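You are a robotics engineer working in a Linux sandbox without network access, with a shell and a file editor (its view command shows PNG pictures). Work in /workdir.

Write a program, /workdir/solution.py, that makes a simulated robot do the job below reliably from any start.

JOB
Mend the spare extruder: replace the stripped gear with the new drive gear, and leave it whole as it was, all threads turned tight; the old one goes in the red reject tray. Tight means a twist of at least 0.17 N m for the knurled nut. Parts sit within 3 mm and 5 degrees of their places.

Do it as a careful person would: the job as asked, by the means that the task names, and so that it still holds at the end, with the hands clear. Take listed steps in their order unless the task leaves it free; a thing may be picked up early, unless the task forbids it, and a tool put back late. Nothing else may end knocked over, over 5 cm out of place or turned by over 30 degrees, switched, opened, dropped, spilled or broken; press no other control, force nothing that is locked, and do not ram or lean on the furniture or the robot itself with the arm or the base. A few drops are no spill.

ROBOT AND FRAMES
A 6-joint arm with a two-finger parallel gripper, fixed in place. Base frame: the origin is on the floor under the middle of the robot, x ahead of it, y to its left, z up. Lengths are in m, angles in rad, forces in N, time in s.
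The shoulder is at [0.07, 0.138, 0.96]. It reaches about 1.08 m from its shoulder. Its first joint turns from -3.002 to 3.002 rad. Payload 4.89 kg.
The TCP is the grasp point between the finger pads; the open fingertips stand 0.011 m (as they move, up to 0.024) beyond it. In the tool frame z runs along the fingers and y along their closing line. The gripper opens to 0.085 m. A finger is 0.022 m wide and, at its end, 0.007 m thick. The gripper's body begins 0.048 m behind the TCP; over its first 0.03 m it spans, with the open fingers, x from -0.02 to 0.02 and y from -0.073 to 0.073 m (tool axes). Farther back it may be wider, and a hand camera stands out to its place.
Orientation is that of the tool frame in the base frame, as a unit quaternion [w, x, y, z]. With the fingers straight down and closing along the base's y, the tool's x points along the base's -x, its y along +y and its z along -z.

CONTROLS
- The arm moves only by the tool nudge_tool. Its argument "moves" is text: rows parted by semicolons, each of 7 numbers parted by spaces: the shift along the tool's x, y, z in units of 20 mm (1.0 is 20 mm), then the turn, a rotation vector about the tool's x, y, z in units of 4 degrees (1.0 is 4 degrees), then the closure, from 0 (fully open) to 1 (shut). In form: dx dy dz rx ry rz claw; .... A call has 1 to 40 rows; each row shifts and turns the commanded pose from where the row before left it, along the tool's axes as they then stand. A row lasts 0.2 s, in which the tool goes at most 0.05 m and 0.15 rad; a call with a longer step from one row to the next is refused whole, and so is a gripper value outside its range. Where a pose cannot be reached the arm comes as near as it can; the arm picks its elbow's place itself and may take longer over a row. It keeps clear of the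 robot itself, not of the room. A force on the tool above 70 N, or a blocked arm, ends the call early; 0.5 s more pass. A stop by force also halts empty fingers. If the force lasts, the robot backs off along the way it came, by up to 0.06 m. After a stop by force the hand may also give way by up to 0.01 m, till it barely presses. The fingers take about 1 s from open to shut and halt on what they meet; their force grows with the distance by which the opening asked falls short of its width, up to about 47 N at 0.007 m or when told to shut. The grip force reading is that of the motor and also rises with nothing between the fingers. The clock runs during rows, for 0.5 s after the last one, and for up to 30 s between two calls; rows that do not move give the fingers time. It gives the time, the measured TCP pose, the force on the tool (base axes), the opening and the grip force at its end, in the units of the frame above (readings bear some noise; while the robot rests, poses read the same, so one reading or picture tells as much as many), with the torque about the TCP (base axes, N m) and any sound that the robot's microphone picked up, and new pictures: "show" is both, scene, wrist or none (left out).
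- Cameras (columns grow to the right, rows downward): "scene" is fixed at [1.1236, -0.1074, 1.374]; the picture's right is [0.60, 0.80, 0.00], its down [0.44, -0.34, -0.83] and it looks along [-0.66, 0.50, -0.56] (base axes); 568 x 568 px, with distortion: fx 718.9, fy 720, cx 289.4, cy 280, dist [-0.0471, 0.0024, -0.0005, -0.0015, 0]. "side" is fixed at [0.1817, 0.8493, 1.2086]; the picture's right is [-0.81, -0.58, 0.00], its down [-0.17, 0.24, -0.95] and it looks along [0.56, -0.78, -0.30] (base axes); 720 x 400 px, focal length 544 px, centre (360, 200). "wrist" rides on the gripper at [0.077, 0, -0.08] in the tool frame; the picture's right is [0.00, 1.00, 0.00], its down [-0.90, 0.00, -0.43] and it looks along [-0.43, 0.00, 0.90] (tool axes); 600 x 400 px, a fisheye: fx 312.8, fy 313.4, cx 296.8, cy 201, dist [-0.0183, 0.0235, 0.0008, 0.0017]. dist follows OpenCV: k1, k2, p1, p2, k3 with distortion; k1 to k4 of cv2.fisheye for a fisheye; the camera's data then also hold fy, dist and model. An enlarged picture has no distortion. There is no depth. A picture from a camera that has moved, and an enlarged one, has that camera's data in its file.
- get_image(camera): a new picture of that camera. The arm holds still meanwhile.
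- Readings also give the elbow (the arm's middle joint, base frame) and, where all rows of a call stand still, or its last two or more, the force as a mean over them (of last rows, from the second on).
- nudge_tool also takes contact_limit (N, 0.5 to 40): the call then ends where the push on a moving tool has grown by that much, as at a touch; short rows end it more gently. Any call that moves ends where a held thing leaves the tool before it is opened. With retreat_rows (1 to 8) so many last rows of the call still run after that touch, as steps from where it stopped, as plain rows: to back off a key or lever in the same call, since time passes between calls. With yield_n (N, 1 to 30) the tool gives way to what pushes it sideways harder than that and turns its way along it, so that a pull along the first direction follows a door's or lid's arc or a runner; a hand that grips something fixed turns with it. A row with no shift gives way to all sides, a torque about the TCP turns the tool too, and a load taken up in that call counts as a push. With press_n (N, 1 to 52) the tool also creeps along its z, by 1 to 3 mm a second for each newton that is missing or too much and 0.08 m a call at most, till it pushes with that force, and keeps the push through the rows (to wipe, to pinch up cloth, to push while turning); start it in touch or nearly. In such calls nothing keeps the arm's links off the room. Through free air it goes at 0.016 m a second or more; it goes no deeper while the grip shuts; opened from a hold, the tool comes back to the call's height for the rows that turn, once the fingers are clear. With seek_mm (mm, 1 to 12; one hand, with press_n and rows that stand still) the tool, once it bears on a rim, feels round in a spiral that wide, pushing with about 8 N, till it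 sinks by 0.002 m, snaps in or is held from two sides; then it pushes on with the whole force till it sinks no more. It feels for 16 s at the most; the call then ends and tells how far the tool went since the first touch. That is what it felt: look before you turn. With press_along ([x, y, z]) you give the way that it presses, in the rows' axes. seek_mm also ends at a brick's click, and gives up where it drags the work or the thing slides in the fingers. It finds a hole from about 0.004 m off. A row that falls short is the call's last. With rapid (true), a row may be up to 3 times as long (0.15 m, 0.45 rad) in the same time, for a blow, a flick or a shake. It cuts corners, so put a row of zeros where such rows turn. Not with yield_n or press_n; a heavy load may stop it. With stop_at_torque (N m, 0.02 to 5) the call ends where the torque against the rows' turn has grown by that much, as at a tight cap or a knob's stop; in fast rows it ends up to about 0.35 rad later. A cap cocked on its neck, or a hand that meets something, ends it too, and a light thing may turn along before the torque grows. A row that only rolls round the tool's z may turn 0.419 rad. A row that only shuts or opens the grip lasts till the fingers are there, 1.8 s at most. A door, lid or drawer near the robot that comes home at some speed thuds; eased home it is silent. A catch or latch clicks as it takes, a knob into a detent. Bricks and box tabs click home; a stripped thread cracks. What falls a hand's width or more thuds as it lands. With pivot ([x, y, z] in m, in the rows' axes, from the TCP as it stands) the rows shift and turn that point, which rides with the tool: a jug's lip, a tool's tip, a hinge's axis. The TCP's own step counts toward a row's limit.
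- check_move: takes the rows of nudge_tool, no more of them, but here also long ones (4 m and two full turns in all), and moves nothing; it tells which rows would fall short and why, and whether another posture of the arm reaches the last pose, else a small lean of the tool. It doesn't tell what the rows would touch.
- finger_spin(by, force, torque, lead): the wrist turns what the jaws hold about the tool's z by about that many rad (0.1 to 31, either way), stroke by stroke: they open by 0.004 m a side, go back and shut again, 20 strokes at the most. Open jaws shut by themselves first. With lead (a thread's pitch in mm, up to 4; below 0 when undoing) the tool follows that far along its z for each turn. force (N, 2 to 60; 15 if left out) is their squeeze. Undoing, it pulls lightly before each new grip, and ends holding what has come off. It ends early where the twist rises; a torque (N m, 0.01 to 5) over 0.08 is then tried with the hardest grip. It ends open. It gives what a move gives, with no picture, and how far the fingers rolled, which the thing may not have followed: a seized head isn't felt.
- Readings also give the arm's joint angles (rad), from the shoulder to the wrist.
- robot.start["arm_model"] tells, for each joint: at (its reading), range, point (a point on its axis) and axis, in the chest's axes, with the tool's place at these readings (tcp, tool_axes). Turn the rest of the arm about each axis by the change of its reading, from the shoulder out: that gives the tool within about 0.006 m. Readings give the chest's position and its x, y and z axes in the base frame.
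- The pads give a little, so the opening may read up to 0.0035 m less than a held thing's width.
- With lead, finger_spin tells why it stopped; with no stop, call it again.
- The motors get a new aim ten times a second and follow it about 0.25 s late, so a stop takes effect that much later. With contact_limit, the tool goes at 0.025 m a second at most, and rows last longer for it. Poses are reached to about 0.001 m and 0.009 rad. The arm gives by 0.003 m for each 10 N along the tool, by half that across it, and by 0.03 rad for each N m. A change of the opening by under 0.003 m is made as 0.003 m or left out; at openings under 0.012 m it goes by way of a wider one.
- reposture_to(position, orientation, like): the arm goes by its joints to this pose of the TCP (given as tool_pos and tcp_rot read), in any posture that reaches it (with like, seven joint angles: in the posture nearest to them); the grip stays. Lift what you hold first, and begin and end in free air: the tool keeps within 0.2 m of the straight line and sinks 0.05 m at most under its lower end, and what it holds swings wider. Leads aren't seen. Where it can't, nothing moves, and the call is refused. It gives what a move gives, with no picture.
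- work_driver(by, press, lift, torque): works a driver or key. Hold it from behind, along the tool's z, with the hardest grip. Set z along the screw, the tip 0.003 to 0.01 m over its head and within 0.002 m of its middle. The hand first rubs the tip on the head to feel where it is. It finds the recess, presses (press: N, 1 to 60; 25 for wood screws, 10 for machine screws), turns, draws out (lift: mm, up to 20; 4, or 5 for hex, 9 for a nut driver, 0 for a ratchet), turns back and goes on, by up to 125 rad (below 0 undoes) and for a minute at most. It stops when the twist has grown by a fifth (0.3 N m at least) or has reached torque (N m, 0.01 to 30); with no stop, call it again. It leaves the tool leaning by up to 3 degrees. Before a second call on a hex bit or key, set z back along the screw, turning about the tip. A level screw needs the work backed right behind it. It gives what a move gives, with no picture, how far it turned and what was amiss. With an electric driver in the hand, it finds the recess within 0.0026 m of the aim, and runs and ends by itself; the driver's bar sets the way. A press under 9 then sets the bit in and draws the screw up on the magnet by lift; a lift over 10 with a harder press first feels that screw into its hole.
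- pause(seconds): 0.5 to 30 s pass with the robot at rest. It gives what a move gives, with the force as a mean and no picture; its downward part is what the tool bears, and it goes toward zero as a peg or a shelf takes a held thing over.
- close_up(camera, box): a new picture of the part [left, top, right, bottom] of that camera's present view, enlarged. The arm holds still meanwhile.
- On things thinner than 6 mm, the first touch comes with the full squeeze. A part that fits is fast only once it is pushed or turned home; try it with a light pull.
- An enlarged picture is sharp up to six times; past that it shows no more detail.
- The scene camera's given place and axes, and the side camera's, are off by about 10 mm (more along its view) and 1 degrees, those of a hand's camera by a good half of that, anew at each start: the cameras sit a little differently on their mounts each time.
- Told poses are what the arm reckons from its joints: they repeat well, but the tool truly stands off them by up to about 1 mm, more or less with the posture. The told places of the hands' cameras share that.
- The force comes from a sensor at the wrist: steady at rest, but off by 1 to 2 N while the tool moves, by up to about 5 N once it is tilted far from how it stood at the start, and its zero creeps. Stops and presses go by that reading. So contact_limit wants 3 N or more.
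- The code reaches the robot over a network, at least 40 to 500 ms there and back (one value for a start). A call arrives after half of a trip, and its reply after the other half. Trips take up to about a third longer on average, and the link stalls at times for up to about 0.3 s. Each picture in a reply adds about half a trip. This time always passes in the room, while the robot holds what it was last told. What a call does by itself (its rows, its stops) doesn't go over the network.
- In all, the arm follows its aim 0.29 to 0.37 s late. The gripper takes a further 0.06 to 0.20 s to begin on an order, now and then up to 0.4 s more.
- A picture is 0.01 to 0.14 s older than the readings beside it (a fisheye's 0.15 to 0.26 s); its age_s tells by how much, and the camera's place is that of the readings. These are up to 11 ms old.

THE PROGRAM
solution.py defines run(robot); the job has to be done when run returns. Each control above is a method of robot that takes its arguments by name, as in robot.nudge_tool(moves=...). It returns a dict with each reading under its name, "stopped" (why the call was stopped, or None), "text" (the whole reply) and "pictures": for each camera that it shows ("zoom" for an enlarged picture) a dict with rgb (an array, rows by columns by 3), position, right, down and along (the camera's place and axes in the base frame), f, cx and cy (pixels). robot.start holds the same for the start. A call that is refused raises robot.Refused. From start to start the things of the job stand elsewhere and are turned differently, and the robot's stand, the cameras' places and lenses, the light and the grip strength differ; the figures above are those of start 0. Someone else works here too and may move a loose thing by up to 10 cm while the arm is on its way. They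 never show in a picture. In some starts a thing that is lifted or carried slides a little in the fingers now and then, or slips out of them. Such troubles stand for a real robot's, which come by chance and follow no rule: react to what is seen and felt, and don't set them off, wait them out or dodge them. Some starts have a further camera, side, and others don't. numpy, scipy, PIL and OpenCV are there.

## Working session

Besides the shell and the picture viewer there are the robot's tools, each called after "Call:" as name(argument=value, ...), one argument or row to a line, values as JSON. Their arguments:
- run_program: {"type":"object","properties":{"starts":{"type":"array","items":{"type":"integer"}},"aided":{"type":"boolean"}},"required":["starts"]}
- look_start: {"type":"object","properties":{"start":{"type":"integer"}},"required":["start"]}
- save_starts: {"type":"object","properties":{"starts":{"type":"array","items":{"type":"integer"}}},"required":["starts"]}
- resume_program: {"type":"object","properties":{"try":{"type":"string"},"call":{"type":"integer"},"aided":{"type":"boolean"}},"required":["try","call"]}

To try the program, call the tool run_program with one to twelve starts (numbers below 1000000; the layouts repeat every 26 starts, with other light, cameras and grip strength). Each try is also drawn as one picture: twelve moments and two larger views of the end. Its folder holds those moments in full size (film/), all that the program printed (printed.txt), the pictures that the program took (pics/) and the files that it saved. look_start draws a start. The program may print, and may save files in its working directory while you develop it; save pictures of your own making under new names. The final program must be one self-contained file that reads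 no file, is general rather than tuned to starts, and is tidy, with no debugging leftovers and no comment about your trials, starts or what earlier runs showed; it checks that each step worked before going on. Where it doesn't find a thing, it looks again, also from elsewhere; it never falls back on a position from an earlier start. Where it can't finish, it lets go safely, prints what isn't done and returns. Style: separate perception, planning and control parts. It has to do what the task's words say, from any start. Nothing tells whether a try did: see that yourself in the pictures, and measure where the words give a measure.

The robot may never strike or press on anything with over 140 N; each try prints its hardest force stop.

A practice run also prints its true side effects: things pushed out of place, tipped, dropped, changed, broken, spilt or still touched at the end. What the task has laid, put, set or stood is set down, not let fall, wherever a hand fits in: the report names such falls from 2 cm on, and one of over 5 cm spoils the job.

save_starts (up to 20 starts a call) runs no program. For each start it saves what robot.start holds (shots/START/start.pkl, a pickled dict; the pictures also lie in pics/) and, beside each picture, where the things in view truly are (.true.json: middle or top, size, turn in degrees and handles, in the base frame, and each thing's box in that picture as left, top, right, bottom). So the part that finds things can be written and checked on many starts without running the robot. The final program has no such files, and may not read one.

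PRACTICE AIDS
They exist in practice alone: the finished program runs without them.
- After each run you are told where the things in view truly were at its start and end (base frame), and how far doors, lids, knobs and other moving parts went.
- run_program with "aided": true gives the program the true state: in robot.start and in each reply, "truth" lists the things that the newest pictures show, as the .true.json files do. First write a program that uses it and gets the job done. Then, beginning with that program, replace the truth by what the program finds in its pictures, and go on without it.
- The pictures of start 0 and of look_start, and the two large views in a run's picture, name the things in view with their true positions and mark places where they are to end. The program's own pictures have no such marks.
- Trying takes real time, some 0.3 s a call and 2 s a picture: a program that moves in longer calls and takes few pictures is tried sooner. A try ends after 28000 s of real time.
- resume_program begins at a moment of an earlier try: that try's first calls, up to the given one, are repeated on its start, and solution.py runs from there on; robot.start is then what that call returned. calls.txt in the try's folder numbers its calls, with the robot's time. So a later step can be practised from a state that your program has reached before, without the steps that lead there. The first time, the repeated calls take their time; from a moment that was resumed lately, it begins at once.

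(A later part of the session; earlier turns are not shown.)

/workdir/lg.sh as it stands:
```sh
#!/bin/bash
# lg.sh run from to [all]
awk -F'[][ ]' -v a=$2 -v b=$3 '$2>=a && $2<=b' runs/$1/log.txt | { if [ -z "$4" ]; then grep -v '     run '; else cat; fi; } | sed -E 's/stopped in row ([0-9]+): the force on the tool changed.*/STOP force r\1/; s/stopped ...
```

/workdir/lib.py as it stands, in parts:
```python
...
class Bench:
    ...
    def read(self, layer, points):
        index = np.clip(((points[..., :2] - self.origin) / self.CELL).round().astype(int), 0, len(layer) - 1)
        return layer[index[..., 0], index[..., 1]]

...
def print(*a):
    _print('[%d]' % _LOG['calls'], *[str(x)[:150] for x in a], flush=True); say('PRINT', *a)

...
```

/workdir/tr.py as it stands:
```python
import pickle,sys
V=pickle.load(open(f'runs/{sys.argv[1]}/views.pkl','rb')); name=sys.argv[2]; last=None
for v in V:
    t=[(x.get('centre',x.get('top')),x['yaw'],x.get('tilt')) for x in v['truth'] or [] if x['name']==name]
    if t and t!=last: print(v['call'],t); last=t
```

Call:
run_program(
  starts=[85,90,95,97,102,103,91,92,80,81,88,83],
  aided=true,
)

```text
start 85: the program ran to its end; ended at 900 s after 385 calls; force stops 0; side effects: none; picture: runs/030_start85/film.png
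truly, at the start (base frame, m): spare extruder middle [0.925, 0.097, 0.868], turned -15.0 degrees; motor pinion middle [0.891, 0.11, 0.889], turned 3.0 degrees; new drive gear middle [0.811, 0.211, 0.831], turned -140.0 degrees; gear cover middle [0.926, 0.1, 0.91], turned -15.0 degrees; knurled nut middle [0.868, 0.116, 0.916], turned -15.0 degrees; knurled nut middle [0.984, 0.085, 0.916], turned -15.0 degrees; stripped gear middle [0.926, 0.1, 0.89], turned -15.0 degrees; red reject tray top [0.64, 0.251, 0.824], turned -45.0 degrees; spray bottle trigger middle [0.737, 0.525, 1.0], turned to -0.0 degrees (shut 0.0, open 20.0); red reject tray middle [0.64, 0.251, 0.832], turned -45.0 degrees; parts board middle [0.739, 0.35, 0.829], turned -45.0 degrees; alcohol spray bottle middle [0.764, 0.509, 0.932], turned -31.0 degrees
truly, at the end (base frame, m): spare extruder middle [0.924, 0.097, 0.868], turned -14.0 degrees; motor pinion middle [0.89, 0.109, 0.889], turned 4.0 degrees; new drive gear middle [0.925, 0.1, 0.89], turned -139.0 degrees; gear cover middle [0.925, 0.1, 0.91], turned -14.0 degrees; knurled nut middle [0.867, 0.115, 0.916], turned -156.0 degrees; knurled nut middle [0.983, 0.086, 0.916], turned 171.0 degrees; stripped gear middle [0.641, 0.251, 0.834], turned -15.0 degrees; red reject tray top [0.64, 0.251, 0.824], turned -45.0 degrees; lamp head middle [1.169, 0.024, 0.977], turned to -0.0 degrees (shut 0.0, open 60.0); lamp plug middle [1.084, 0.271, 0.867], turned -45.0 degrees; printer plug middle [1.003, 0.352, 0.867], turned -45.0 degrees; red reject tray middle [0.64, 0.251, 0.832], turned -45.0 degrees; parts board middle [0.739, 0.35, 0.829], turned -45.0 degrees; dryer plug middle [0.921, 0.433, 0.867], turned -45.0 degrees
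truly, parts that move: spray bottle trigger turns from 0 (shut) to 20 (open) degrees: -0 at the start, -0 to -0 on the way, -0 at the end; lamp head turns from 0 (shut) to 60 (open) degrees: -0 at the start, -0 to -0 on the way, -0 at the end; lamp neck turns from 0 (shut) to 50 (open) degrees: -0.1 at the start, -0.1 to -0.1 on the way, -0.1 at the end
[385] The extruder is mended.

start 90: the program ran to its end; ended at 853 s after 385 calls; force stops 0; side effects: none; picture: runs/030_start90/film.png
truly, at the start (base frame, m): spare extruder middle [0.917, 0.149, 0.868], turned -43.0 degrees; motor pinion middle [0.893, 0.175, 0.889], turned -25.0 degrees; new drive gear middle [0.834, 0.281, 0.83], turned 18.0 degrees; gear cover middle [0.92, 0.151, 0.91], turned -43.0 degrees; knurled nut middle [0.876, 0.192, 0.916], turned -43.0 degrees; knurled nut middle [0.964, 0.11, 0.916], turned -43.0 degrees; stripped gear middle [0.92, 0.151, 0.89], turned -43.0 degrees; red reject tray top [0.675, 0.357, 0.824], turned -45.0 degrees
truly, at the end (base frame, m): spare extruder middle [0.915, 0.147, 0.868], turned -43.0 degrees; motor pinion middle [0.891, 0.174, 0.889], turned -33.0 degrees; new drive gear middle [0.917, 0.149, 0.89], turned 17.0 degrees; gear cover middle [0.918, 0.149, 0.91], turned -43.0 degrees; knurled nut middle [0.873, 0.19, 0.916], turned 0.0 degrees; knurled nut middle [0.961, 0.109, 0.916], turned -164.0 degrees; stripped gear middle [0.675, 0.358, 0.834], turned -40.0 degrees; red reject tray top [0.675, 0.357, 0.824], turned -45.0 degrees; lamp head middle [1.205, 0.131, 0.977], turned to -0.0 degrees (shut 0.0, open 60.0); red reject tray middle [0.675, 0.357, 0.832], turned -45.0 degrees; lamp plug middle [1.119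, 0.377, 0.867], turned -45.0 degrees; printer plug middle [1.038, 0.459, 0.867], turned -45.0 degrees; parts board middle [0.774, 0.456, 0.829], turned -45.0 degrees; lamp neck middle [1.293, 0.049, 0.986], turned to -0.1 degrees (shut 0.0, open 50.0)
truly, parts that move: lamp head turns from 0 (shut) to 60 (open) degrees: -0 at the start, -0 to -0 on the way, -0 at the end; lamp neck turns from 0 (shut) to 50 (open) degrees: -0.1 at the start, -0.1 to -0.1 on the way, -0.1 at the end; spray bottle trigger turns from 0 (shut) to 20 (open) degrees: -0 at the start, -0 to -0 on the way, -0 at the end; lamp switch turns from -12 (shut) to 12 (open) degrees: -12 at the start, -12 to -12 on the way, -12 at the end
[385] The extruder is mended.

start 95: the program ran to its end; ended at 884 s after 391 calls; force stops 0; side effects: none; picture: runs/030_start95/film.png
truly, at the start (base frame, m): spare extruder middle [0.835, 0.132, 0.868], turned -38.0 degrees; motor pinion middle [0.809, 0.157, 0.889], turned -20.0 degrees; new drive gear middle [0.884, 0.256, 0.83], turned 149.0 degrees; gear cover middle [0.837, 0.135, 0.91], turned -38.0 degrees; knurled nut middle [0.79, 0.172, 0.916], turned -38.0 degrees; knurled nut middle [0.885, 0.098, 0.916], turned -38.0 degrees; stripped gear middle [0.837, 0.135, 0.89], turned -38.0 degrees; red reject tray top [0.675, 0.287, 0.824], turned -45.0 degrees
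truly, at the end (base frame, m): spare extruder middle [0.835, 0.132, 0.868], turned -38.0 degrees; motor pinion middle [0.808, 0.156, 0.889], turned -20.0 degrees; new drive gear middle [0.837, 0.134, 0.89], turned 155.0 degrees; gear cover middle [0.837, 0.134, 0.91], turned 143.0 degrees; knurled nut middle [0.789, 0.171, 0.916], turned -177.0 degrees; knurled nut middle [0.885, 0.098, 0.916], turned -173.0 degrees; stripped gear middle [0.674, 0.286, 0.834], turned -37.0 degrees; red reject tray top [0.675, 0.287, 0.824], turned -45.0 degrees; lamp head middle [1.205, 0.06, 0.977], turned to -0.0 degrees (shut 0.0, open 60.0); lamp plug middle [1.119, 0.307, 0.867], turned -45.0 degrees; red reject tray middle [0.675, 0.287, 0.832], turned -45.0 degrees; printer plug middle [1.038, 0.388, 0.867], turned -45.0 degrees; parts board middle [0.774, 0.386, 0.829], turned -45.0 degrees; dryer plug middle [0.957, 0.469, 0.867], turned -45.0 degrees
truly, parts that move: spray bottle trigger turns from 0 (shut) to 20 (open) degrees: -0 at the start, -0 to -0 on the way, -0 at the end; lamp head turns from 0 (shut) to 60 (open) degrees: -0 at the start, -0 to -0 on the way, -0 at the end
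[391] The extruder is mended.

start 97: the program ran to its end; ended at 871 s after 365 calls; force stops 0; side effects: none; picture: runs/030_start97/film.png
truly, at the start (base frame, m): spare extruder middle [0.925, 0.164, 0.868], turned -62.0 degrees; motor pinion middle [0.911, 0.198, 0.889], turned -44.0 degrees; new drive gear middle [0.703, 0.49, 0.835], turned 35.0 degrees; gear cover middle [0.928, 0.166, 0.91], turned -62.0 degrees; knurled nut middle [0.899, 0.219, 0.916], turned -62.0 degrees; knurled nut middle [0.956, 0.113, 0.916], turned -62.0 degrees; stripped gear middle [0.928, 0.166, 0.89], turned -62.0 degrees; red reject tray top [0.727, 0.309, 0.824], turned -37.0 degrees
truly, at the end (base frame, m): spare extruder middle [0.921, 0.163, 0.868], turned -61.0 degrees; motor pinion middle [0.906, 0.196, 0.889], turned -40.0 degrees; new drive gear middle [0.924, 0.164, 0.89], turned 35.0 degrees; gear cover middle [0.923, 0.164, 0.91], turned -61.0 degrees; knurled nut middle [0.895, 0.217, 0.916], turned -24.0 degrees; knurled nut middle [0.953, 0.112, 0.916], turned 156.0 degrees; stripped gear middle [0.727, 0.309, 0.834], turned -64.0 degrees; red reject tray top [0.727, 0.309, 0.824], turned -37.0 degrees; red reject tray middle [0.727, 0.309, 0.832], turned -37.0 degrees; lamp head middle [1.205, 0.131, 0.977], turned to -0.0 degrees (shut 0.0, open 60.0); lamp plug middle [1.119, 0.377, 0.867], turned -45.0 degrees; printer plug middle [1.038, 0.459, 0.867], turned -45.0 degrees
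truly, parts that move: lamp head turns from 0 (shut) to 60 (open) degrees: -0 at the start, -0 to -0 on the way, -0 at the end; lamp neck turns from 0 (shut) to 50 (open) degrees: -0.1 at the start, -0.1 to -0.1 on the way, -0.1 at the end; spray bottle trigger turns from 0 (shut) to 20 (open) degrees: -0 at the start, -0 to -0 on the way, -0 at the end
[365] The extruder is mended.

start 102: the program ran to its end; ended at 850 s after 368 calls; force stops 0; side effects: none; picture: runs/030_start102/film.png
truly, at the start (base frame, m): spare extruder middle [0.914, 0.204, 0.868], turned -11.0 degrees; motor pinion middle [0.879, 0.214, 0.889], turned 7.0 degrees; new drive gear middle [0.869, 0.41, 0.83], turned -107.0 degrees; gear cover middle [0.914, 0.207, 0.91], turned -11.0 degrees; knurled nut middle [0.855, 0.218, 0.916], turned -11.0 degrees; knurled nut middle [0.973, 0.196, 0.916], turned -11.0 degrees; stripped gear middle [0.914, 0.207, 0.89], turned -11.0 degrees; red reject tray top [0.675, 0.286, 0.824], turned -45.0 degrees; red reject tray middle [0.675, 0.286, 0.832], turned -45.0 degrees
truly, at the end (base frame, m): spare extruder middle [0.912, 0.204, 0.868], turned -9.0 degrees; motor pinion middle [0.877, 0.213, 0.889], turned 9.0 degrees; new drive gear middle [0.913, 0.207, 0.89], turned -106.0 degrees; gear cover middle [0.913, 0.207, 0.91], turned -9.0 degrees; knurled nut middle [0.854, 0.217, 0.916], turned -145.0 degrees; knurled nut middle [0.972, 0.198, 0.916], turned -133.0 degrees; stripped gear middle [0.675, 0.286, 0.834], turned -10.0 degrees; red reject tray top [0.675, 0.286, 0.824], turned -45.0 degrees; parts board middle [0.785, 0.369, 0.829], turned -43.0 degrees; printer plug middle [1.038, 0.387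, 0.867], turned -45.0 degrees; red reject tray middle [0.675, 0.286, 0.832], turned -45.0 degrees; lamp plug middle [1.119, 0.306, 0.867], turned -45.0 degrees; dryer plug middle [0.957, 0.469, 0.867], turned -45.0 degrees; lamp head middle [1.205, 0.06, 0.977], turned to -0.0 degrees (shut 0.0, open 60.0); spray bottle trigger middle [0.773, 0.56, 1.0], turned to -0.0 degrees (shut 0.0, open 20.0); alcohol spray bottle middle [0.799, 0.544, 0.932], turned -31.0 degrees
truly, parts that move: lamp head turns from 0 (shut) to 60 (open) degrees: -0 at the start, -0 to -0 on the way, -0 at the end; spray bottle trigger turns from 0 (shut) to 20 (open) degrees: -0 at the start, -0 to -0 on the way, -0 at the end; lamp switch turns from -12 (shut) to 12 (open) degrees: -12 at the start, -12 to -12 on the way, -12 at the end; lamp neck turns from 0 (shut) to 50 (open) degrees: -0.1 at the start, -0.1 to -0.1 on the way, -0.1 at the end
[368] The extruder is mended.

start 103: the program ran to its end; ended at 520 s after 231 calls; force stops 0; side effects: none; picture: runs/030_start103/film.png
truly, at the start (base frame, m): spare extruder middle [0.741, 0.453, 0.868], turned -17.0 degrees; motor pinion middle [0.708, 0.466, 0.889], turned 1.0 degrees; new drive gear middle [0.527, 0.511, 0.83], turned 139.0 degrees; gear cover middle [0.742, 0.456, 0.91], turned -17.0 degrees; knurled nut middle [0.685, 0.473, 0.916], turned -17.0 degrees; knurled nut middle [0.8, 0.438, 0.916], turned -17.0 degrees; stripped gear middle [0.742, 0.456, 0.89], turned -17.0 degrees; red reject tray top [0.428, 0.605, 0.824], turned -45.0 degrees; red reject tray middle [0.428, 0.605, 0.832], turned -45.0 degrees; parts board middle [0.527, 0.704, 0.829], turned -45.0 degrees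; spray bottle trigger middle [0.525, 0.879, 1.0], turned to -0.0 degrees (shut 0.0, open 20.0)
truly, at the end (base frame, m): spare extruder middle [0.741, 0.453, 0.868], turned -17.0 degrees; motor pinion middle [0.708, 0.467, 0.889], turned 9.0 degrees; new drive gear middle [0.742, 0.456, 0.89], turned 143.0 degrees; gear cover middle [0.725, 0.536, 0.828], turned -18.0 degrees; knurled nut middle [0.607, 0.515, 0.827], turned -15.0 degrees; knurled nut middle [0.798, 0.316, 0.827], turned -13.0 degrees; stripped gear middle [0.43, 0.598, 0.834], turned -17.0 degrees; red reject tray top [0.428, 0.605, 0.824], turned -45.0 degrees; lamp head middle [0.957, 0.378, 0.977], turned to -0.0 degrees (shut 0.0, open 60.0); lamp plug middle [0.872, 0.625, 0.867], turned -45.0 degrees; printer plug middle [0.79, 0.706, 0.867], turned -45.0 degrees; lamp neck middle [1.046, 0.297, 0.986], turned to -0.1 degrees (shut 0.0, open 50.0); dryer plug middle [0.709, 0.787, 0.867], turned -45.0 degrees; masking tape middle [1.025, 0.743, 1.112], turned -45.0 degrees; parts board middle [0.527, 0.704, 0.829], turned -45.0 degrees; desk lamp middle [1.054, 0.311, 0.882], turned -45.0 degrees
truly, parts that move: spray bottle trigger turns from 0 (shut) to 20 (open) degrees: -0 at the start, -0 to -0 on the way, -0 at the end; lamp head turns from 0 (shut) to 60 (open) degrees: -0 at the start, -0 to -0 on the way, -0 at the end; lamp neck turns from 0 (shut) to 50 (open) degrees: -0.1 at the start, -0.1 to -0.1 on the way, -0.1 at the end; lamp switch turns from -12 (shut) to 12 (open) degrees: -12 at the start, -12 to -12 on the way, -12 at the end
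[145] While trying to take off the gear cover: stopped in row 8: the held thing left the tool; the commanded pose is now the measured one
[212] While trying to fit the gear cover: no way to take the gear cover
[219] While trying to fit the gear cover: no way to take the gear cover
[227] While trying to fit the gear cover: no way to take the gear cover
[231] Not done: fit the gear cover; fit and tighten the first knurled nut; fit and tighten the second knurled nut; slide the extruder back to its place

start 91: the program ran to its end; ended at 190 s after 84 calls; force stops 0; side effects: none; picture: runs/030_start91/film.png
truly, at the start (base frame, m): spare extruder middle [0.796, 0.16, 0.868], turned -48.0 degrees; motor pinion middle [0.774, 0.189, 0.889], turned -30.0 degrees; new drive gear middle [0.592, 0.306, 0.837], turned 77.0 degrees; gear cover middle [0.798, 0.162, 0.91], turned -48.0 degrees; knurled nut middle [0.758, 0.207, 0.916], turned -48.0 degrees; knurled nut middle [0.839, 0.118, 0.916], turned -48.0 degrees; stripped gear middle [0.799, 0.162, 0.89], turned -48.0 degrees; red reject tray top [0.851, 0.325, 0.824], turned 112.0 degrees
truly, at the end (base frame, m): spare extruder middle [0.796, 0.16, 0.868], turned -48.0 degrees; motor pinion middle [0.774, 0.189, 0.889], turned -30.0 degrees; new drive gear middle [0.649, 0.298, 0.831], turned 162.0 degrees; gear cover middle [0.798, 0.162, 0.91], turned -48.0 degrees; knurled nut middle [0.758, 0.207, 0.916], turned -48.0 degrees; knurled nut middle [0.839, 0.118, 0.916], turned -48.0 degrees; stripped gear middle [0.799, 0.162, 0.89], turned -48.0 degrees; red reject tray top [0.851, 0.325, 0.824], turned 112.0 degrees; parts board middle [0.597, 0.396, 0.829], turned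 -48.0 degrees; spray bottle trigger middle [0.702, 0.631, 1.0], turned to -0.0 degrees (shut 0.0, open 20.0); red reject tray middle [0.851, 0.325, 0.832], turned 112.0 degrees; alcohol spray bottle middle [0.728, 0.615, 0.932], turned -31.0 degrees; dryer plug middle [0.886, 0.54, 0.867], turned -45.0 degrees
truly, parts that move: lamp head turns from 0 (shut) to 60 (open) degrees: -0 at the start, -0 to -0 on the way, -0 at the end; spray bottle trigger turns from 0 (shut) to 20 (open) degrees: -0 at the start, -0 to -0 on the way, -0 at the end; lamp neck turns from 0 (shut) to 50 (open) degrees: -0.1 at the start, -0.1 to -0.1 on the way, -0.1 at the end
[50] While trying to find the new drive gear: no way to look at the place
[64] While trying to find the new drive gear: no way to look at the place
[79] While trying to find the new drive gear: no way to look at the place
[84] Not done: find the new drive gear; bring the extruder within reach; take off the first knurled nut; take off the second knurled nut; take off the gear

start 92: the program ran to its end; ended at 945 s after 409 calls; force stops 0; side effects: none; picture: runs/030_start92/film.png
truly, at the start (base frame, m): spare extruder middle [0.869, 0.146, 0.868], turned -22.0 degrees; motor pinion middle [0.837, 0.163, 0.889], turned -4.0 degrees; new drive gear middle [0.926, 0.303, 0.83], turned 155.0 degrees; gear cover middle [0.87, 0.15, 0.91], turned -22.0 degrees; knurled nut middle [0.814, 0.172, 0.916], turned -22.0 degrees; knurled nut middle [0.926, 0.128, 0.916], turned -22.0 degrees; stripped gear middle [0.87, 0.15, 0.89], turned -22.0 degrees; red reject tray top [0.689, 0.254, 0.824], turned -47.0 degrees; spray bottle trigger middle [0.737, 0.596, 1.0], turned to -0.0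 degrees (shut 0.0, open 20.0)
truly, at the end (base frame, m): spare extruder middle [0.868, 0.146, 0.868], turned -20.0 degrees; motor pinion middle [0.836, 0.162, 0.889], turned 2.0 degrees; new drive gear middle [0.869, 0.149, 0.89], turned 157.0 degrees; gear cover middle [0.87, 0.149, 0.91], turned -21.0 degrees; knurled nut middle [0.813, 0.17, 0.916], turned -155.0 degrees; knurled nut middle [0.925, 0.128, 0.916], turned -98.0 degrees; stripped gear middle [0.684, 0.253, 0.834], turned -23.0 degrees; red reject tray top [0.683, 0.252, 0.824], turned -50.0 degrees; lamp head middle [1.169, 0.095, 0.977], turned to -0.0 degrees (shut 0.0, open 60.0); red reject tray middle [0.683, 0.252, 0.832], turned -50.0 degrees; lamp plug middle [1.084, 0.342, 0.867], turned -45.0 degrees; printer plug middle [1.003, 0.423, 0.867], turned -45.0 degrees; lamp neck middle [1.258, 0.013, 0.986], turned to -0.1 degrees (shut 0.0, open 50.0); parts board middle [0.739, 0.421, 0.829], turned -45.0 degrees; dryer plug middle [0.921, 0.504, 0.867], turned -45.0 degrees
truly, parts that move: spray bottle trigger turns from 0 (shut) to 20 (open) degrees: -0 at the start, -0 to -0 on the way, -0 at the end; lamp head turns from 0 (shut) to 60 (open) degrees: -0 at the start, -0 to -0 on the way, -0 at the end; lamp neck turns from 0 (shut) to 50 (open) degrees: -0.1 at the start, -0.1 to -0.1 on the way, -0.1 at the end
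[144] While trying to take off the gear cover: stopped in row 5: the held thing left the tool; the commanded pose is now the measured one
[230] While trying to fit the gear cover: no way to put the gear cover down
[409] The extruder is mended.

start 80: the program ran to its end; ended at 834 s after 377 calls; force stops 0; side effects: none; picture: runs/030_start80/film.png
truly, at the start (base frame, m): spare extruder middle [0.831, 0.191, 0.868], turned -52.0 degrees; motor pinion middle [0.812, 0.222, 0.889], turned -34.0 degrees; new drive gear middle [0.897, 0.311, 0.83], turned -180.0 degrees; gear cover middle [0.834, 0.193, 0.91], turned -52.0 degrees; knurled nut middle [0.797, 0.24, 0.916], turned -52.0 degrees; knurled nut middle [0.871, 0.146, 0.916], turned -52.0 degrees; stripped gear middle [0.834, 0.193, 0.89], turned -52.0 degrees; red reject tray top [0.64, 0.322, 0.824], turned -45.0 degrees
truly, at the end (base frame, m): spare extruder middle [0.831, 0.191, 0.868], turned -52.0 degrees; motor pinion middle [0.812, 0.221, 0.889], turned -32.0 degrees; new drive gear middle [0.834, 0.193, 0.89], turned -179.0 degrees; gear cover middle [0.835, 0.193, 0.91], turned -52.0 degrees; knurled nut middle [0.797, 0.24, 0.916], turned 5.0 degrees; knurled nut middle [0.871, 0.146, 0.916], turned 70.0 degrees; stripped gear middle [0.64, 0.322, 0.834], turned -52.0 degrees; red reject tray top [0.64, 0.322, 0.824], turned -45.0 degrees; lamp head middle [1.169, 0.095, 0.977], turned to -0.0 degrees (shut 0.0, open 60.0); lamp plug middle [1.084, 0.342, 0.867], turned -45.0 degrees; printer plug middle [1.003, 0.423, 0.867], turned -45.0 degrees; red reject tray middle [0.64, 0.322, 0.832], turned -45.0 degrees; parts board middle [0.739, 0.421,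 0.829], turned -45.0 degrees; dryer plug middle [0.921, 0.505, 0.867], turned -45.0 degrees; lamp neck middle [1.258, 0.014, 0.986], turned to -0.1 degrees (shut 0.0, open 50.0)
truly, parts that move: lamp head turns from 0 (shut) to 60 (open) degrees: -0 at the start, -0 to -0 on the way, -0 at the end; spray bottle trigger turns from 0 (shut) to 20 (open) degrees: -0 at the start, -0 to -0 on the way, -0 at the end; lamp neck turns from 0 (shut) to 50 (open) degrees: -0.1 at the start, -0.1 to -0.1 on the way, -0.1 at the end
[377] The extruder is mended.

start 81: the program ran to its end; ended at 276 s after 111 calls; force stops 0; side effects: none; picture: runs/030_start81/film.png
truly, at the start (base frame, m): spare extruder middle [0.883, 0.164, 0.868], turned -52.0 degrees; motor pinion middle [0.863, 0.194, 0.889], turned -34.0 degrees; new drive gear middle [0.852, 0.334, 0.83], turned 42.0 degrees; gear cover middle [0.885, 0.166, 0.91], turned -52.0 degrees; knurled nut middle [0.848, 0.213, 0.916], turned -52.0 degrees; knurled nut middle [0.923, 0.119, 0.916], turned -52.0 degrees; stripped gear middle [0.885, 0.166, 0.89], turned -52.0 degrees; red reject tray top [0.711, 0.322, 0.824], turned -45.0 degrees
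truly, at the end (base frame, m): spare extruder middle [0.883, 0.164, 0.868], turned -52.0 degrees; motor pinion middle [0.863, 0.194, 0.889], turned -34.0 degrees; new drive gear middle [0.933, 0.373, 0.831], turned 55.0 degrees; gear cover middle [0.885, 0.166, 0.91], turned -52.0 degrees; knurled nut middle [0.848, 0.213, 0.916], turned -52.0 degrees; knurled nut middle [0.923, 0.119, 0.916], turned -52.0 degrees; stripped gear middle [0.885, 0.166, 0.89], turned -52.0 degrees; red reject tray top [0.711, 0.322, 0.824], turned -45.0 degrees; lamp head middle [1.24, 0.095, 0.977], turned to -0.0 degrees (shut 0.0, open 60.0)
truly, parts that move: lamp head turns from 0 (shut) to 60 (open) degrees: -0 at the start, -0 to -0 on the way, -0 at the end; spray bottle trigger turns from 0 (shut) to 20 (open) degrees: -0 at the start, -0 to -0 on the way, -0 at the end; lamp neck turns from 0 (shut) to 50 (open) degrees: -0.1 at the start, -0.1 to -0.1 on the way, -0.1 at the end
[61] While trying to find the new drive gear: no way to look at the place
[84] While trying to find the new drive gear: no way to look at the place
[106] While trying to find the new drive gear: no way to look at the place
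[111] Not done: find the new drive gear; bring the extruder within reach; take off the first knurled nut; take off the second knurled nut; take off the gear

start 88: the program ran to its end; ended at 833 s after 366 calls; force stops 0; side effects: none; picture: runs/030_start88/film.png
truly, at the start (base frame, m): spare extruder middle [0.871, 0.299, 0.868], turned -46.0 degrees; motor pinion middle [0.849, 0.328, 0.889], turned -28.0 degrees; new drive gear middle [0.998, 0.346, 0.83], turned 143.0 degrees; gear cover middle [0.874, 0.302, 0.91], turned -46.0 degrees; knurled nut middle [0.832, 0.345, 0.916], turned -46.0 degrees; knurled nut middle [0.915, 0.259, 0.916], turned -46.0 degrees; stripped gear middle [0.874, 0.302, 0.89], turned -46.0 degrees; red reject tray top [0.711, 0.392, 0.824], turned -45.0 degrees; red reject tray middle [0.711, 0.392, 0.832], turned -45.0 degrees; parts board middle [0.81, 0.491, 0.829], turned -45.0 degrees
truly, at the end (base frame, m): spare extruder middle [0.871, 0.301, 0.868], turned -44.0 degrees; motor pinion middle [0.848, 0.328, 0.889], turned -17.0 degrees; new drive gear middle [0.873, 0.303, 0.89], turned 145.0 degrees; gear cover middle [0.873, 0.304, 0.91], turned -44.0 degrees; knurled nut middle [0.83, 0.345, 0.916], turned -1.0 degrees; knurled nut middle [0.917, 0.262, 0.916], turned 179.0 degrees; stripped gear middle [0.71, 0.393, 0.834], turned -47.0 degrees; red reject tray top [0.711, 0.392, 0.824], turned -45.0 degrees; red reject tray middle [0.711, 0.392, 0.832], turned -45.0 degrees; parts board middle [0.81, 0.491, 0.829], turned -45.0 degrees; printer plug middle [1.073, 0.494, 0.867], turned -45.0 degrees; spray bottle trigger middle [0.808, 0.666, 1.0], turned to -0.0 degrees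 (shut 0.0, open 20.0); dryer plug middle [0.992, 0.575, 0.867], turned -45.0 degrees; alcohol spray bottle middle [0.834, 0.651, 0.932], turned -31.0 degrees; lamp plug middle [1.155, 0.412, 0.867], turned -45.0 degrees; lamp head middle [1.24, 0.166, 0.977], turned to -0.0 degrees (shut 0.0, open 60.0)
truly, parts that move: lamp head turns from 0 (shut) to 60 (open) degrees: -0 at the start, -0 to -0 on the way, -0 at the end; spray bottle trigger turns from 0 (shut) to 20 (open) degrees: -0 at the start, -0 to -0 on the way, -0 at the end
[366] The extruder is mended.

start 83: the program ran to its end; ended at 871 s after 350 calls; force stops 0; side effects: none; picture: runs/030_start83/film.png
truly, at the start (base frame, m): spare extruder middle [0.763, 0.195, 0.868], turned -20.0 degrees; motor pinion middle [0.73, 0.211, 0.889], turned -2.0 degrees; new drive gear middle [0.722, 0.505, 0.841], turned -78.0 degrees; gear cover middle [0.764, 0.198, 0.91], turned -20.0 degrees; knurled nut middle [0.707, 0.219, 0.916], turned -20.0 degrees; knurled nut middle [0.82, 0.177, 0.916], turned -20.0 degrees; stripped gear middle [0.764, 0.198, 0.89], turned -20.0 degrees; red reject tray top [0.498, 0.393, 0.824], turned -45.0 degrees; red reject tray middle [0.498, 0.393, 0.832], turned -45.0 degrees
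truly, at the end (base frame, m): spare extruder middle [0.762, 0.195, 0.868], turned -20.0 degrees; motor pinion middle [0.73, 0.211, 0.889], turned -2.0 degrees; new drive gear middle [0.763, 0.198, 0.89], turned -78.0 degrees; gear cover middle [0.764, 0.198, 0.91], turned -20.0 degrees; knurled nut middle [0.707, 0.219, 0.916], turned -163.0 degrees; knurled nut middle [0.82, 0.177, 0.916], turned 58.0 degrees; stripped gear middle [0.499, 0.392, 0.834], turned -20.0 degrees; red reject tray top [0.498, 0.393, 0.824], turned -45.0 degrees; lamp head middle [1.028, 0.166, 0.977], turned to -0.0 degrees (shut 0.0, open 60.0); lamp neck middle [1.116, 0.085, 0.986], turned to -0.1 degrees (shut 0.0, open 50.0); lamp plug middle [0.942, 0.413, 0.867], turned -45.0 degrees; printer plug middle [0.861, 0.494, 0.867], turned -45.0 degrees; desk lamp middle [1.125, 0.099, 0.882], turned -45.0 degrees; parts board middle [0.705, 0.477, 0.829], turned -56.0 degrees; masking tape middle [1.096, 0.531, 1.112], turned -45.0 degrees
truly, parts that move: lamp head turns from 0 (shut) to 60 (open) degrees: -0 at the start, -0 to -0 on the way, -0 at the end; lamp neck turns from 0 (shut) to 50 (open) degrees: -0.1 at the start, -0.1 to -0.1 on the way, -0.1 at the end; spray bottle trigger turns from 0 (shut) to 20 (open) degrees: -0 at the start, -0 to -0 on the way, -0 at the end
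[350] The extruder is mended.
```

```bash
cd /workdir; ./lg.sh 030_start91 30 64; echo; ./lg.sh 030_start81 30 62; echo; python3 tr.py 030_start91 "new drive gear" | head -20;  python3 tr.py 030_start81 "new drive gear" | head; echo; ./lg.sh 030_start103 135 160; ./lg.sh 030_start103 205 220; echo; ./lg.sh 030_start95 0 400 | grep -i -A6 "cover" | grep -v "roll" | cut -c1-150 | head -60
```

```text
[33 64.5] calibrated [0.7971 0.162 0.815 ] -47.59 [ 0.06 -0.3 -0.14] [-1.94 -2.93 -1.41] [0.67, 0.72, 0.72, 0.74] 
[38 79.3] touched 4.26 
[38 79.3] calibrated [0.7971 0.162 0.8193] -47.63 [ 0.07 -0.31 -0.11] [-1.89 -1.07 -5.25] [0.67, 0.72, 0.72, 0.74] 
[38 79.3] == find the reject tray 
[44 90.4] roll 0 tilt 0 0.71 207 
[44 90.4] find reject tray [0.851 0.325 0.831] [0.8499 0.3247 0.8193] tilt 0.0 0.71 true-seen [1.1 0.3 0.9] tilt 0 yaw 112.0
[44 90.4] == find the new drive gear 
[50 102.1] roll 0 tilt 1 0.04 -71 
[50 102.1] roll 180 tilt 174 0.08 -58 
[50 102.1] roll 18 tilt 21 0.03 -74 
[50 102.1] roll 150 tilt 147 0.06 -49 
[50 102.1] roll 90 tilt 89 0.22 -1 
[50 102.1] roll 40 tilt 39 0.08 -52 
[50 102.1] find new drive gear [0.597 0.306 0.83 ] [0.5752 0.2887 0.8203] tilt 89.1 0.22 true-seen [65. 4. 10.6] tilt 0 yaw 162.0
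[50 102.1] PRINT While trying to find the new drive gear: no way to look at the place 
[58 123.9] roll 0 tilt 1 0.65 163 
[58 123.9] find extruder [0.797 0.162 0.867] [0.7974 0.1627 0.8193] tilt 0.0 0.65 true-seen [-1.4 -2.7 0.6] tilt 0 yaw -48.0
[64 136.4] roll 0 tilt 2 0.01 -90 
[64 136.4] roll 180 tilt 170 0.06 -57 
[64 136.4] roll 18 tilt 21 -0.01 -88 
[64 136.4] roll 150 tilt 149 0.04 -58 
[64 136.4] roll 90 tilt 90 0.17 -14 
[64 136.4] roll 40 tilt 42 0.06 -58 
[64 136.4] find new drive gear [0.597 0.306 0.83 ] [0.6006 0.2906 0.8398] tilt 90.0 0.17 true-seen [39.6 2.1 -8.8] tilt 0 yaw 162.0
[64 136.4] PRINT While trying to find the new drive gear: no way to look at the place 

[33 66.5] calibrated [0.8851 0.1666 0.818 ] -51.64 [-0.4 0.09 -0.22] [-0.59 -3.17 -1.51] [0.69, 0.73, 0.74, 0.74] 
[38 81.9] touched 1.34 
[38 81.9] calibrated [0.8851 0.1666 0.8193] -51.62 [-0.4 0.09 -0.23] [-0.61 -2.56 -2.7 ] [0.69, 0.73, 0.74, 0.74] 
[38 81.9] == find the reject tray 
[47 98.8] roll 0 tilt 0 0.70 208 
[47 98.8] find reject tray [0.71 0.322 0.831] [0.7105 0.3216 0.8193] tilt 0.0 0.70 true-seen [0.5 0.4 0.9] tilt 0 yaw -45.0
[47 98.8] == find the new drive gear 
[54 112.1] roll 0 tilt 3 0.05 -74 
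[54 112.1] roll 180 tilt 176 0.05 -61 
[54 112.1] roll 18 tilt 15 0.06 -70 
[54 112.1] roll 150 tilt 148 0.09 -37 
[54 112.1] roll 90 tilt 91 0.21 -2 
[54 112.1] roll 40 tilt 38 0.06 -54 
[54 112.1] find new drive gear [0.849 0.33 0.83 ] [0.8552 0.3124 0.8374] tilt 91.0 0.21 true-seen [70.5 53.3 -6.3] tilt 0 yaw 55.0
[61 134.9] roll 0 tilt 1 0.07 -72 
[61 134.9] roll 180 tilt 174 0.04 -67 
[61 134.9] roll 18 tilt 21 0.09 -57 
[61 134.9] roll 150 tilt 148 0.16 -4 
[61 134.9] roll 90 tilt 95 0.04 -67 
[61 134.9] roll 40 tilt 43 0.00 2 
[61 134.9] find new drive gear [ 1.196 -0.128 0.83 ] [ 1.2065 -0.1172 0.8333] tilt 42.7 0.00 true-seen [-278.5 485.3 -9.9] tilt 0 yaw 55.0
[61 134.9] PRINT While trying to find the new drive gear: no way to look at the place 

3 [([0.592, 0.306, 0.837], 77.0, 14)]
48 [([0.649, 0.298, 0.831], 162.0, 0)]
4 [([0.852, 0.334, 0.83], 42.0, 0)]
51 [([0.933, 0.373, 0.831], 55.0, 0)]

[135 346.9] confirm second nut [-0.1 0.4 0. ] 0.82 true-seen [-0.6 0.6 0.2] tilt 0 yaw -13.0
[135 346.9] == take off the gear cover 
[140 356.2] confirm gear cover [0.4 0.4 0. ] 0.76 true-seen [-0.9 0.3 0.2] tilt 0 yaw -17.0
[140 356.2] grasp gear cover w 0.028 cost 0.00 lean 0 yaw 163 
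[144 363.0] in hand: firm [ 0.23 -0.53 0. ] 0.33 slid [0.19 0.22 4.12] tip -0.1 0.72 
[144 363.0] hold gear cover 0.72 true-seen [-1. 1.1 0.6] tilt 0 yaw -17.0
[145 365.9] HEARD ['heard: thud'] 
[145 365.9] PRINT While trying to take off the gear cover: stopped in row 8: the held thing left the tool; the commanded pose is now the measured one 
[154 381.5] roll 0 tilt 0 0.58 239 
[154 381.5] find extruder [0.742 0.455 0.868] [0.7429 0.4558 0.8195] tilt 0.0 0.58 true-seen [-1.9 -2.8 0.4] tilt 0 yaw -17.0
[211 482.5] roll 0 tilt 1 0.58 147 
[211 482.5] roll 180 tilt 180 0.56 108 
[211 482.5] find new drive gear [0.743 0.455 0.89 ] [0.7426 0.4553 0.8791] tilt 0.6 0.58 true-seen [-0.5 0.6 0.6] tilt 0 yaw 143.0
[212 482.5] confirm extruder [-0.5 0.3 0. ] 0.61 true-seen [-1.5 -2.5 0.4] tilt 0 yaw -17.0
[212 482.5] offset [ 0.2 -0.2 -0.4] 0.6 
[212 482.5] == fit the gear cover 
[212 482.5] PRINT While trying to fit the gear cover: no way to take the gear cover 
[219 495.8] roll 0 tilt 0 0.57 217 
[219 495.8] find extruder [0.742 0.456 0.868] [0.7427 0.456 0.8195] tilt 0.0 0.57 true-seen [-1.7 -3. 0.4] tilt 0 yaw -17.0
[219 495.8] PRINT While trying to fit the gear cover: no way to take the gear cover 

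[137 330.5] == take off the gear cover 
[142 338.3] confirm gear cover [-0. -0.3 0. ] 0.74 true-seen [-0.2 0.9 0.2] tilt 0 yaw -38.0
[142 338.3] grasp gear cover w 0.028 cost 0.00 lean 0 yaw 142 
[146 344.8] in hand: firm [ 0.46 0.39 -0. ] 0.72 slid [ 0.46 0.39 -0.08] tip -0.2 0.72 
[146 344.8] hold gear cover 0.72 true-seen [0.3 0.6 0.7] tilt 0 yaw -38.0
[150 353.6] in hand: firm [ 0.03 -0.19 0. ] 0.70 slid [ 0.16 -0.17 -0.32] tip -0.2 0.70 
[150 353.6] hold gear cover 0.70 true-seen [0.8 0.8 1.3] tilt 0 yaw -135.0
[152 358.4] laid gear cover height -0.2 
[155 362.2] confirm gear cover [0.1 0.2 0. ] 0.75 true-seen [ 0.3 -0.1 0.5] tilt 0 yaw -135.0
[155 362.2] == put the stripped gear in the reject tray 
[160 370.4] confirm stripped gear [-0.2 0.3 0. ] 0.63 true-seen [-0.1 0.2 0.2] tilt 0 yaw -38.0
[160 370.4] grasp stripped gear w 0.018000000000000002 cost 0.00 lean 0 yaw 45 
[164 377.6] in hand: firm [ 0.03 -0.01 -0. ] 0.47 slid [ 0.05 -0.01 -0.05] tip -0.0 0.47 
[164 377.6] hold stripped gear 0.47 true-seen [-0.3 0.4 0.6] tilt 0 yaw -38.0
[168 385.5] confirm reject tray [-0.3 -0. 0. ] 0.65 true-seen [0.5 0.7 0.7] tilt 0 yaw -45.0
--
[202 439.8] == fit the gear cover 
[207 448.3] confirm gear cover [-0. 0.1 0. ] 0.74 true-seen [ 0.3 -0.2 0.5] tilt 0 yaw -135.0
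[207 448.3] grasp gear cover w 0.028 cost 0.00 lean 0 yaw 45 
[211 454.4] in hand: firm [ 0.32 -0.02 0. ] 0.69 slid [ 0.44 -0.01 -0.33] tip -0.2 0.70 
[211 454.4] hold gear cover 0.69 true-seen [0.3 0.1 1.3] tilt 0 yaw -135.0
[215 461.9] confirm extruder [-0. 0.2 0. ] 0.72 true-seen [-2.1 -2.6 0.4] tilt 0 yaw -38.0
[216 461.9] in hand: firm [-0.5 0.23 -0. ] 0.64 slid [ 0.57 0.27 -0.68] tip -0.2 0.70 
[216 461.9] hold gear cover 0.70 true-seen [ 0.6 -0.1 -0. ] tilt 0 yaw 142.0
[218 467.6] gap 0.2 
[227 480.4] find gear cover [0.837 0.135 0.91 ] [0.8378 0.1339 0.9011] tilt 1.0 0.71 true-seen [0.3 0.2 0.5] tilt 0 yaw 142.0
[228 480.4] confirm extruder [ 0.3 -0. 0. ] 0.67 true-seen [-2.4 -2.6 0.4] tilt 0 yaw -38.0
[228 480.4] offset [ 0.7 -0.3 -0.4] 1.0 
[228 480.4] == fit and tighten the first nut 
[233 491.3] confirm first nut [0.2 0.2 0. ] 0.76 true-seen [ 0.2 -0.1 0.2] tilt 0 yaw -21.0
[233 491.3] grasp first nut w 0.024 cost 0.00 lean 0 yaw -90 
[237 497.3] in hand: firm [ 0.15 -0.11 0. ] 0.43 slid [-1.34 -0.23 2.15] tip 1.2 0.67 
--
[267 616.9] met the cover after 11 
[281 638.2] twists [0.13 0.18 0.25 0.23 0.21 0.17 0.23 0.24] zero 0.014 38.8 
[286 648.3] twists [0.19 0.28 0.21 0.27] zero 0.014 38.7 
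[293 657.8] find first nut [0.789 0.171 0.916] [0.7891 0.1708 0.9076] tilt 2.1 0.76 true-seen [-0.3 0.3 1.4] tilt 0 yaw -177.0
[294 657.8] confirm extruder [-0.8 0.1 0. ] 0.66 true-seen [-1.6 -2.7 0.4] tilt 0 yaw -37.0
--
[330 778.5] met the cover after 9 
[344 799.0] twists [-0.01 -0.01 0. 0.02 0.01 0.01 0. 0.01] zero 0.016 39.1 
[348 814.8] met the cover after 11 
[362 835.4] twists [0.04 0.02 0.02 0.02 0.03 0.03 0.04 0.04] zero -0.008 38.6 
[364 842.3] met the cover after 12 
[378 863.5] twists [0.16 0.19 0.25 0.22 0.17 0.17 0.22 0.26] zero 0.002 38.8 
[385 873.0] find second nut [0.885 0.098 0.916] [0.8845 0.0976 0.9078] tilt 2.0 0.75 true-seen [0.5 0.5 1.2] tilt 0 yaw -173.0
[386 873.0] confirm extruder [ 0.2 -1.1 0. ] 0.67 true-seen [-1.5 -1.4 0.4] tilt 0 yaw -38.0
[386 873.0] offset [-0.1 0.5 -0.7] 2.0 
```

```bash
cd /workdir; ./lg.sh 030_start92 138 145 all | cut -c1-170; ./lg.sh 030_start92 146 260 | grep -v roll | cut -c1-150 | grep -v "stripped\|new drive\|in hand"; ./lg.sh 030_start103 140 145 all | cut -c1-170; grep -l "left the tool" runs/*/log.txt; for r in runs/0{23,24,28,30}_*; do python3 - $r <<'E'
import re,sys
out=[]
L=open(sys.argv[1]+'/log.txt').read().split('\n')
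for i,l in enumerate(L):
    m=re.search(r'\[(\d+) .*firm \[(.*?)\] (\S+) slid \[(.*?)\] tip (\S+) (\S+)',l)
    if m:
        s=[float(x) for x in m[4].split()]; name=re.search(r'hold (\w+ \w+)',L[i+1]); name=name[1] if name else '?'
        if (abs(s[2])>(2.6 if 'knurl' in name else 1.5) or abs(s[0])>2.2) and float(m[6])>0.36: out.append(f'{m[1]} {name} {s[0]},{s[2]}')
    if 'left the tool' in l and 'PRINT' in l: out.append('DROP')
if out: print(sys.argv[1][5:],out)
E
done
```

```text
[138 348.9] confirm gear cover [-0.1 -0.3 0. ] 0.74 true-seen [-0.1 0.8 0.5] tilt 0 yaw -22.0
[138 348.9] grasp gear cover w 0.028 cost 0.00 lean 0 yaw 159 
[139 351.7] run 8 {'cl': 8} 351.7 [0.87, 0.1496, 0.9255] e [-0.1 0.4 -0.5] yaw 158.4 F [-0.1, 0.5, 0.1] Tz 0.02 w 0.0377 0.0 
[140 353.3] run 2 353.3 [0.87, 0.1495, 0.9257] e [-0.1 0.3 -0.3] yaw 159.0 F [0.0, 0.6, 0.7] Tz 0.02 w 0.0281 42.2 
[141 355.5] run 7 {'cl': 12} 355.5 [0.8699, 0.1496, 0.9528] e [-0.2 0.4 -0.4] yaw 159.0 F [0.2, 0.5, 0.0] Tz 0.0 w 0.0281 42.7 
[142 355.5] in hand: firm [0.45 0.23 0. ] 0.71 slid [ 0.53 0.25 -0.16] tip -0.0 0.71 
[142 355.5] hold gear cover 0.71 true-seen [-0.4 0.9 1.3] tilt 0 yaw -21.0
[143 360.9] run 19 360.9 [0.8421, 0.3562, 0.8949] e [ 1.2 -0.1 -0.6] yaw 45.3 F [0.2, 1.3, 0.0] Tz 0.03 w 0.0281 42.8 
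[144 362.4] run 9 {'cl': 6.0} 362.4 [0.8421, 0.3563, 0.8744] e [1.2 0. 8.9] yaw 45.4 F [0.1, 1.3, 0.5] Tz 0.02 w 0.0 22.7 stopped in row 5: the held thing left the tool; 
[144 362.4] PRINT While trying to take off the gear cover: stopped in row 5: the held thing left the tool; the commanded pose is now the measured one 
[145 365.1] run 6 365.1 [0.8421, 0.3563, 0.8744] e [0. 0. 0.] yaw 45.4 F [-0.1, 1.5, 0.5] Tz 0.01 w 0.0299 0.1 
[153 378.6] find extruder [0.87 0.149 0.867] [0.8704 0.1497 0.8192] tilt 0.0 0.54 true-seen [-1.4 -3.7 0.7] tilt 0 yaw -22.0
[168 400.2] find gear cover [0.834 0.364 0.828] [0.8334 0.3652 0.8191] tilt 0.2 0.71 true-seen [-0.4 -0.1 0.5] tilt 0 yaw -134.0
[181 426.6] confirm reject tray [0.2 0.1 0. ] 0.66 true-seen [-0.4 0.1 1. ] tilt 0 yaw -47.0
[184 433.6] in tray, height 0.1 
[199 457.9] confirm extruder [-0.1 -0.2 0. ] 0.61 true-seen [-1.3 -3.6 0.7] tilt 0 yaw -22.0
[202 465.3] gap -0.0 
[211 477.3] confirm extruder [0.1 0.1 0. ] 0.61 true-seen [-1.4 -3.6 0.7] tilt 0 yaw -22.0
[211 477.3] offset [-0.3 0.1 0.4] 0.4 
[211 477.3] == fit the gear cover 
[216 487.6] confirm gear cover [ 4.5 -4.3 0. ] 0.01 true-seen [-16.9 -23.8 0.5] tilt 0 yaw -134.0
[222 496.4] find gear cover [0.833 0.365 0.827] [0.8328 0.349 0.8271] tilt 178.9 0.41 true-seen [-11.7 -12.1 9.3] tilt 0 yaw -134.0
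[226 509.7] confirm gear cover [-3.5 -3.8 0. ] 0.43 true-seen [-8.2 -8.3 9.3] tilt 0 yaw -134.0
[226 509.7] grasp gear cover w 0.028 cost 2.18 lean 1 yaw 46 
[230 515.8] hold gear cover 0.80 true-seen [ 0.1 -0.3 10.3] tilt 0 yaw -134.0
[230 515.8] PRINT While trying to fit the gear cover: no way to put the gear cover down 
[232 518.2] hold gear cover 0.73 true-seen [ 0.7 -0.3 10.1] tilt 0 yaw -134.0
[235 523.1] hold gear cover 0.73 true-seen [-7.1 6.1 6.6] tilt 56 yaw -135.0
[239 534.7] laid gear cover height 0.0 
[249 550.1] find gear cover [0.891 0.316 0.839] [0.8935 0.318 0.8196] tilt 0.1 0.73 true-seen [ 0.5 -0. 0.1] tilt 0 yaw -66.0
[255 561.6] find extruder [0.87 0.15 0.867] [0.869 0.149 0.8192] tilt 0.0 0.57 true-seen [-1. -3. 0.7] tilt 0 yaw -21.0
[260 570.2] confirm gear cover [0.5 0.1 0. ] 0.73 true-seen [ 0. -0.2 0.1] tilt 0 yaw -66.0
[260 570.2] grasp gear cover w 0.028 cost 0.00 lean 0 yaw -66 
[140 356.2] confirm gear cover [0.4 0.4 0. ] 0.76 true-seen [-0.9 0.3 0.2] tilt 0 yaw -17.0
[140 356.2] grasp gear cover w 0.028 cost 0.00 lean 0 yaw 163 
[141 358.9] run 8 {'cl': 8} 358.9 [0.7426, 0.4564, 0.9256] e [-0.3 0.7 -0.7] yaw 162.9 F [-0.3, -0.2, 0.0] Tz 0.01 w 0.0381 0.0 
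[142 360.8] run 2 360.8 [0.7427, 0.4562, 0.9255] e [-0.2 0.5 -0.8] yaw 162.9 F [-0.2, -0.5, 0.1] Tz 0.01 w 0.028 40.6 
[143 363.0] run 7 {'cl': 12} 363.0 [0.7426, 0.4563, 0.9532] e [-0.3 0.6 -0.3] yaw 162.9 F [0.0, -0.5, -0.8] Tz -0.02 w 0.028 40.1 
[144 363.0] in hand: firm [ 0.23 -0.53 0. ] 0.33 slid [0.19 0.22 4.12] tip -0.1 0.72 
[144 363.0] hold gear cover 0.72 true-seen [-1. 1.1 0.6] tilt 0 yaw -17.0
[145 365.9] HEARD ['heard: thud'] 
[145 365.9] run 12 365.9 [0.704, 0.5408, 0.9167] e [ 26. -53.9 32.3] yaw 173.2 F [0.0, -0.4, -0.1] Tz 0.0 w 0.0 32.9 stopped in row 8: the held thing left the tool; the c
[145 365.9] PRINT While trying to take off the gear cover: stopped in row 8: the held thing left the tool; the commanded pose is now the measured one 
runs/024_start17/log.txt
runs/024_start23/log.txt
runs/025_start17/log.txt
runs/030_start103/log.txt
runs/030_start92/log.txt
024_start17 ['DROP', '348 second knurled -0.82,3.08']
024_start20 ['258 second knurled -9.82,0.31']
024_start23 ['DROP', '218 gear cover -0.11,3.52']
028_start61 ['146 gear cover 0.36,2.73', '182 new drive -0.35,3.15']
028_start65 ['315 second knurled -2.15,2.65']
028_start71 ['163 gear cover 0.73,2.15']
030_start103 ['144 gear cover 0.19,4.12', 'DROP']
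030_start80 ['129 second knurled -2.28,1.7']
030_start92 ['DROP', '230 gear cover 11.13,0.95']Traceback (most recent call last):
  File "<stdin>", line 3, in <module>
FileNotFoundError: [Errno 2] No such file or directory: 'runs/023_start0/log.txt'
Traceback (most recent call last):
  File "<stdin>", line 3, in <module>
FileNotFoundError: [Errno 2] No such file or directory: 'runs/023_start1/log.txt'
Traceback (most recent call last):
  File "<stdin>", line 3, in <module>
FileNotFoundError: [Errno 2] No such file or directory: 'runs/023_start10/log.txt'
Traceback (most recent call last):
  File "<stdin>", line 3, in <module>
FileNotFoundError: [Errno 2] No such file or directory: 'runs/023_start11/log.txt'
Traceback (most recent call last):
  File "<stdin>", line 3, in <module>
FileNotFoundError: [Errno 2] No such file or directory: 'runs/023_start12/log.txt'
Traceback (most recent call last):
  File "<stdin>", line 3, in <module>
FileNotFoundError: [Errno 2] No such file or directory: 'runs/023_start2/log.txt'
Traceback (most recent call last):
  File "<stdin>", line 3, in <module>
FileNotFoundError: [Errno 2] No such file or directory: 'runs/023_start3/log.txt'
Traceback (most recent call last):
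  File "<stdin>", line 3, in <module>
FileNotFoundError: [Errno 2] No such file or directory: 'runs/023_start4/log.txt'
Traceback (most recent call last):
  File "<stdin>", line 3, in <module>
FileNotFoundError: [Errno 2] No such file or directory: 'runs/023_start5/log.txt'
Traceback (most recent call last):
  File "<stdin>", line 3, in <module>
FileNotFoundError: [Errno 2] No such file or directory: 'runs/023_start6/log.txt'
Traceback (most recent call last):
  File "<stdin>", line 3, in <module>
FileNotFoundError: [Errno 2] No such file or directory: 'runs/023_start7/log.txt'
Traceback (most recent call last):
  File "<stdin>", line 3, in <module>
FileNotFoundError: [Errno 2] No such file or directory: 'runs/023_start8/log.txt'
```

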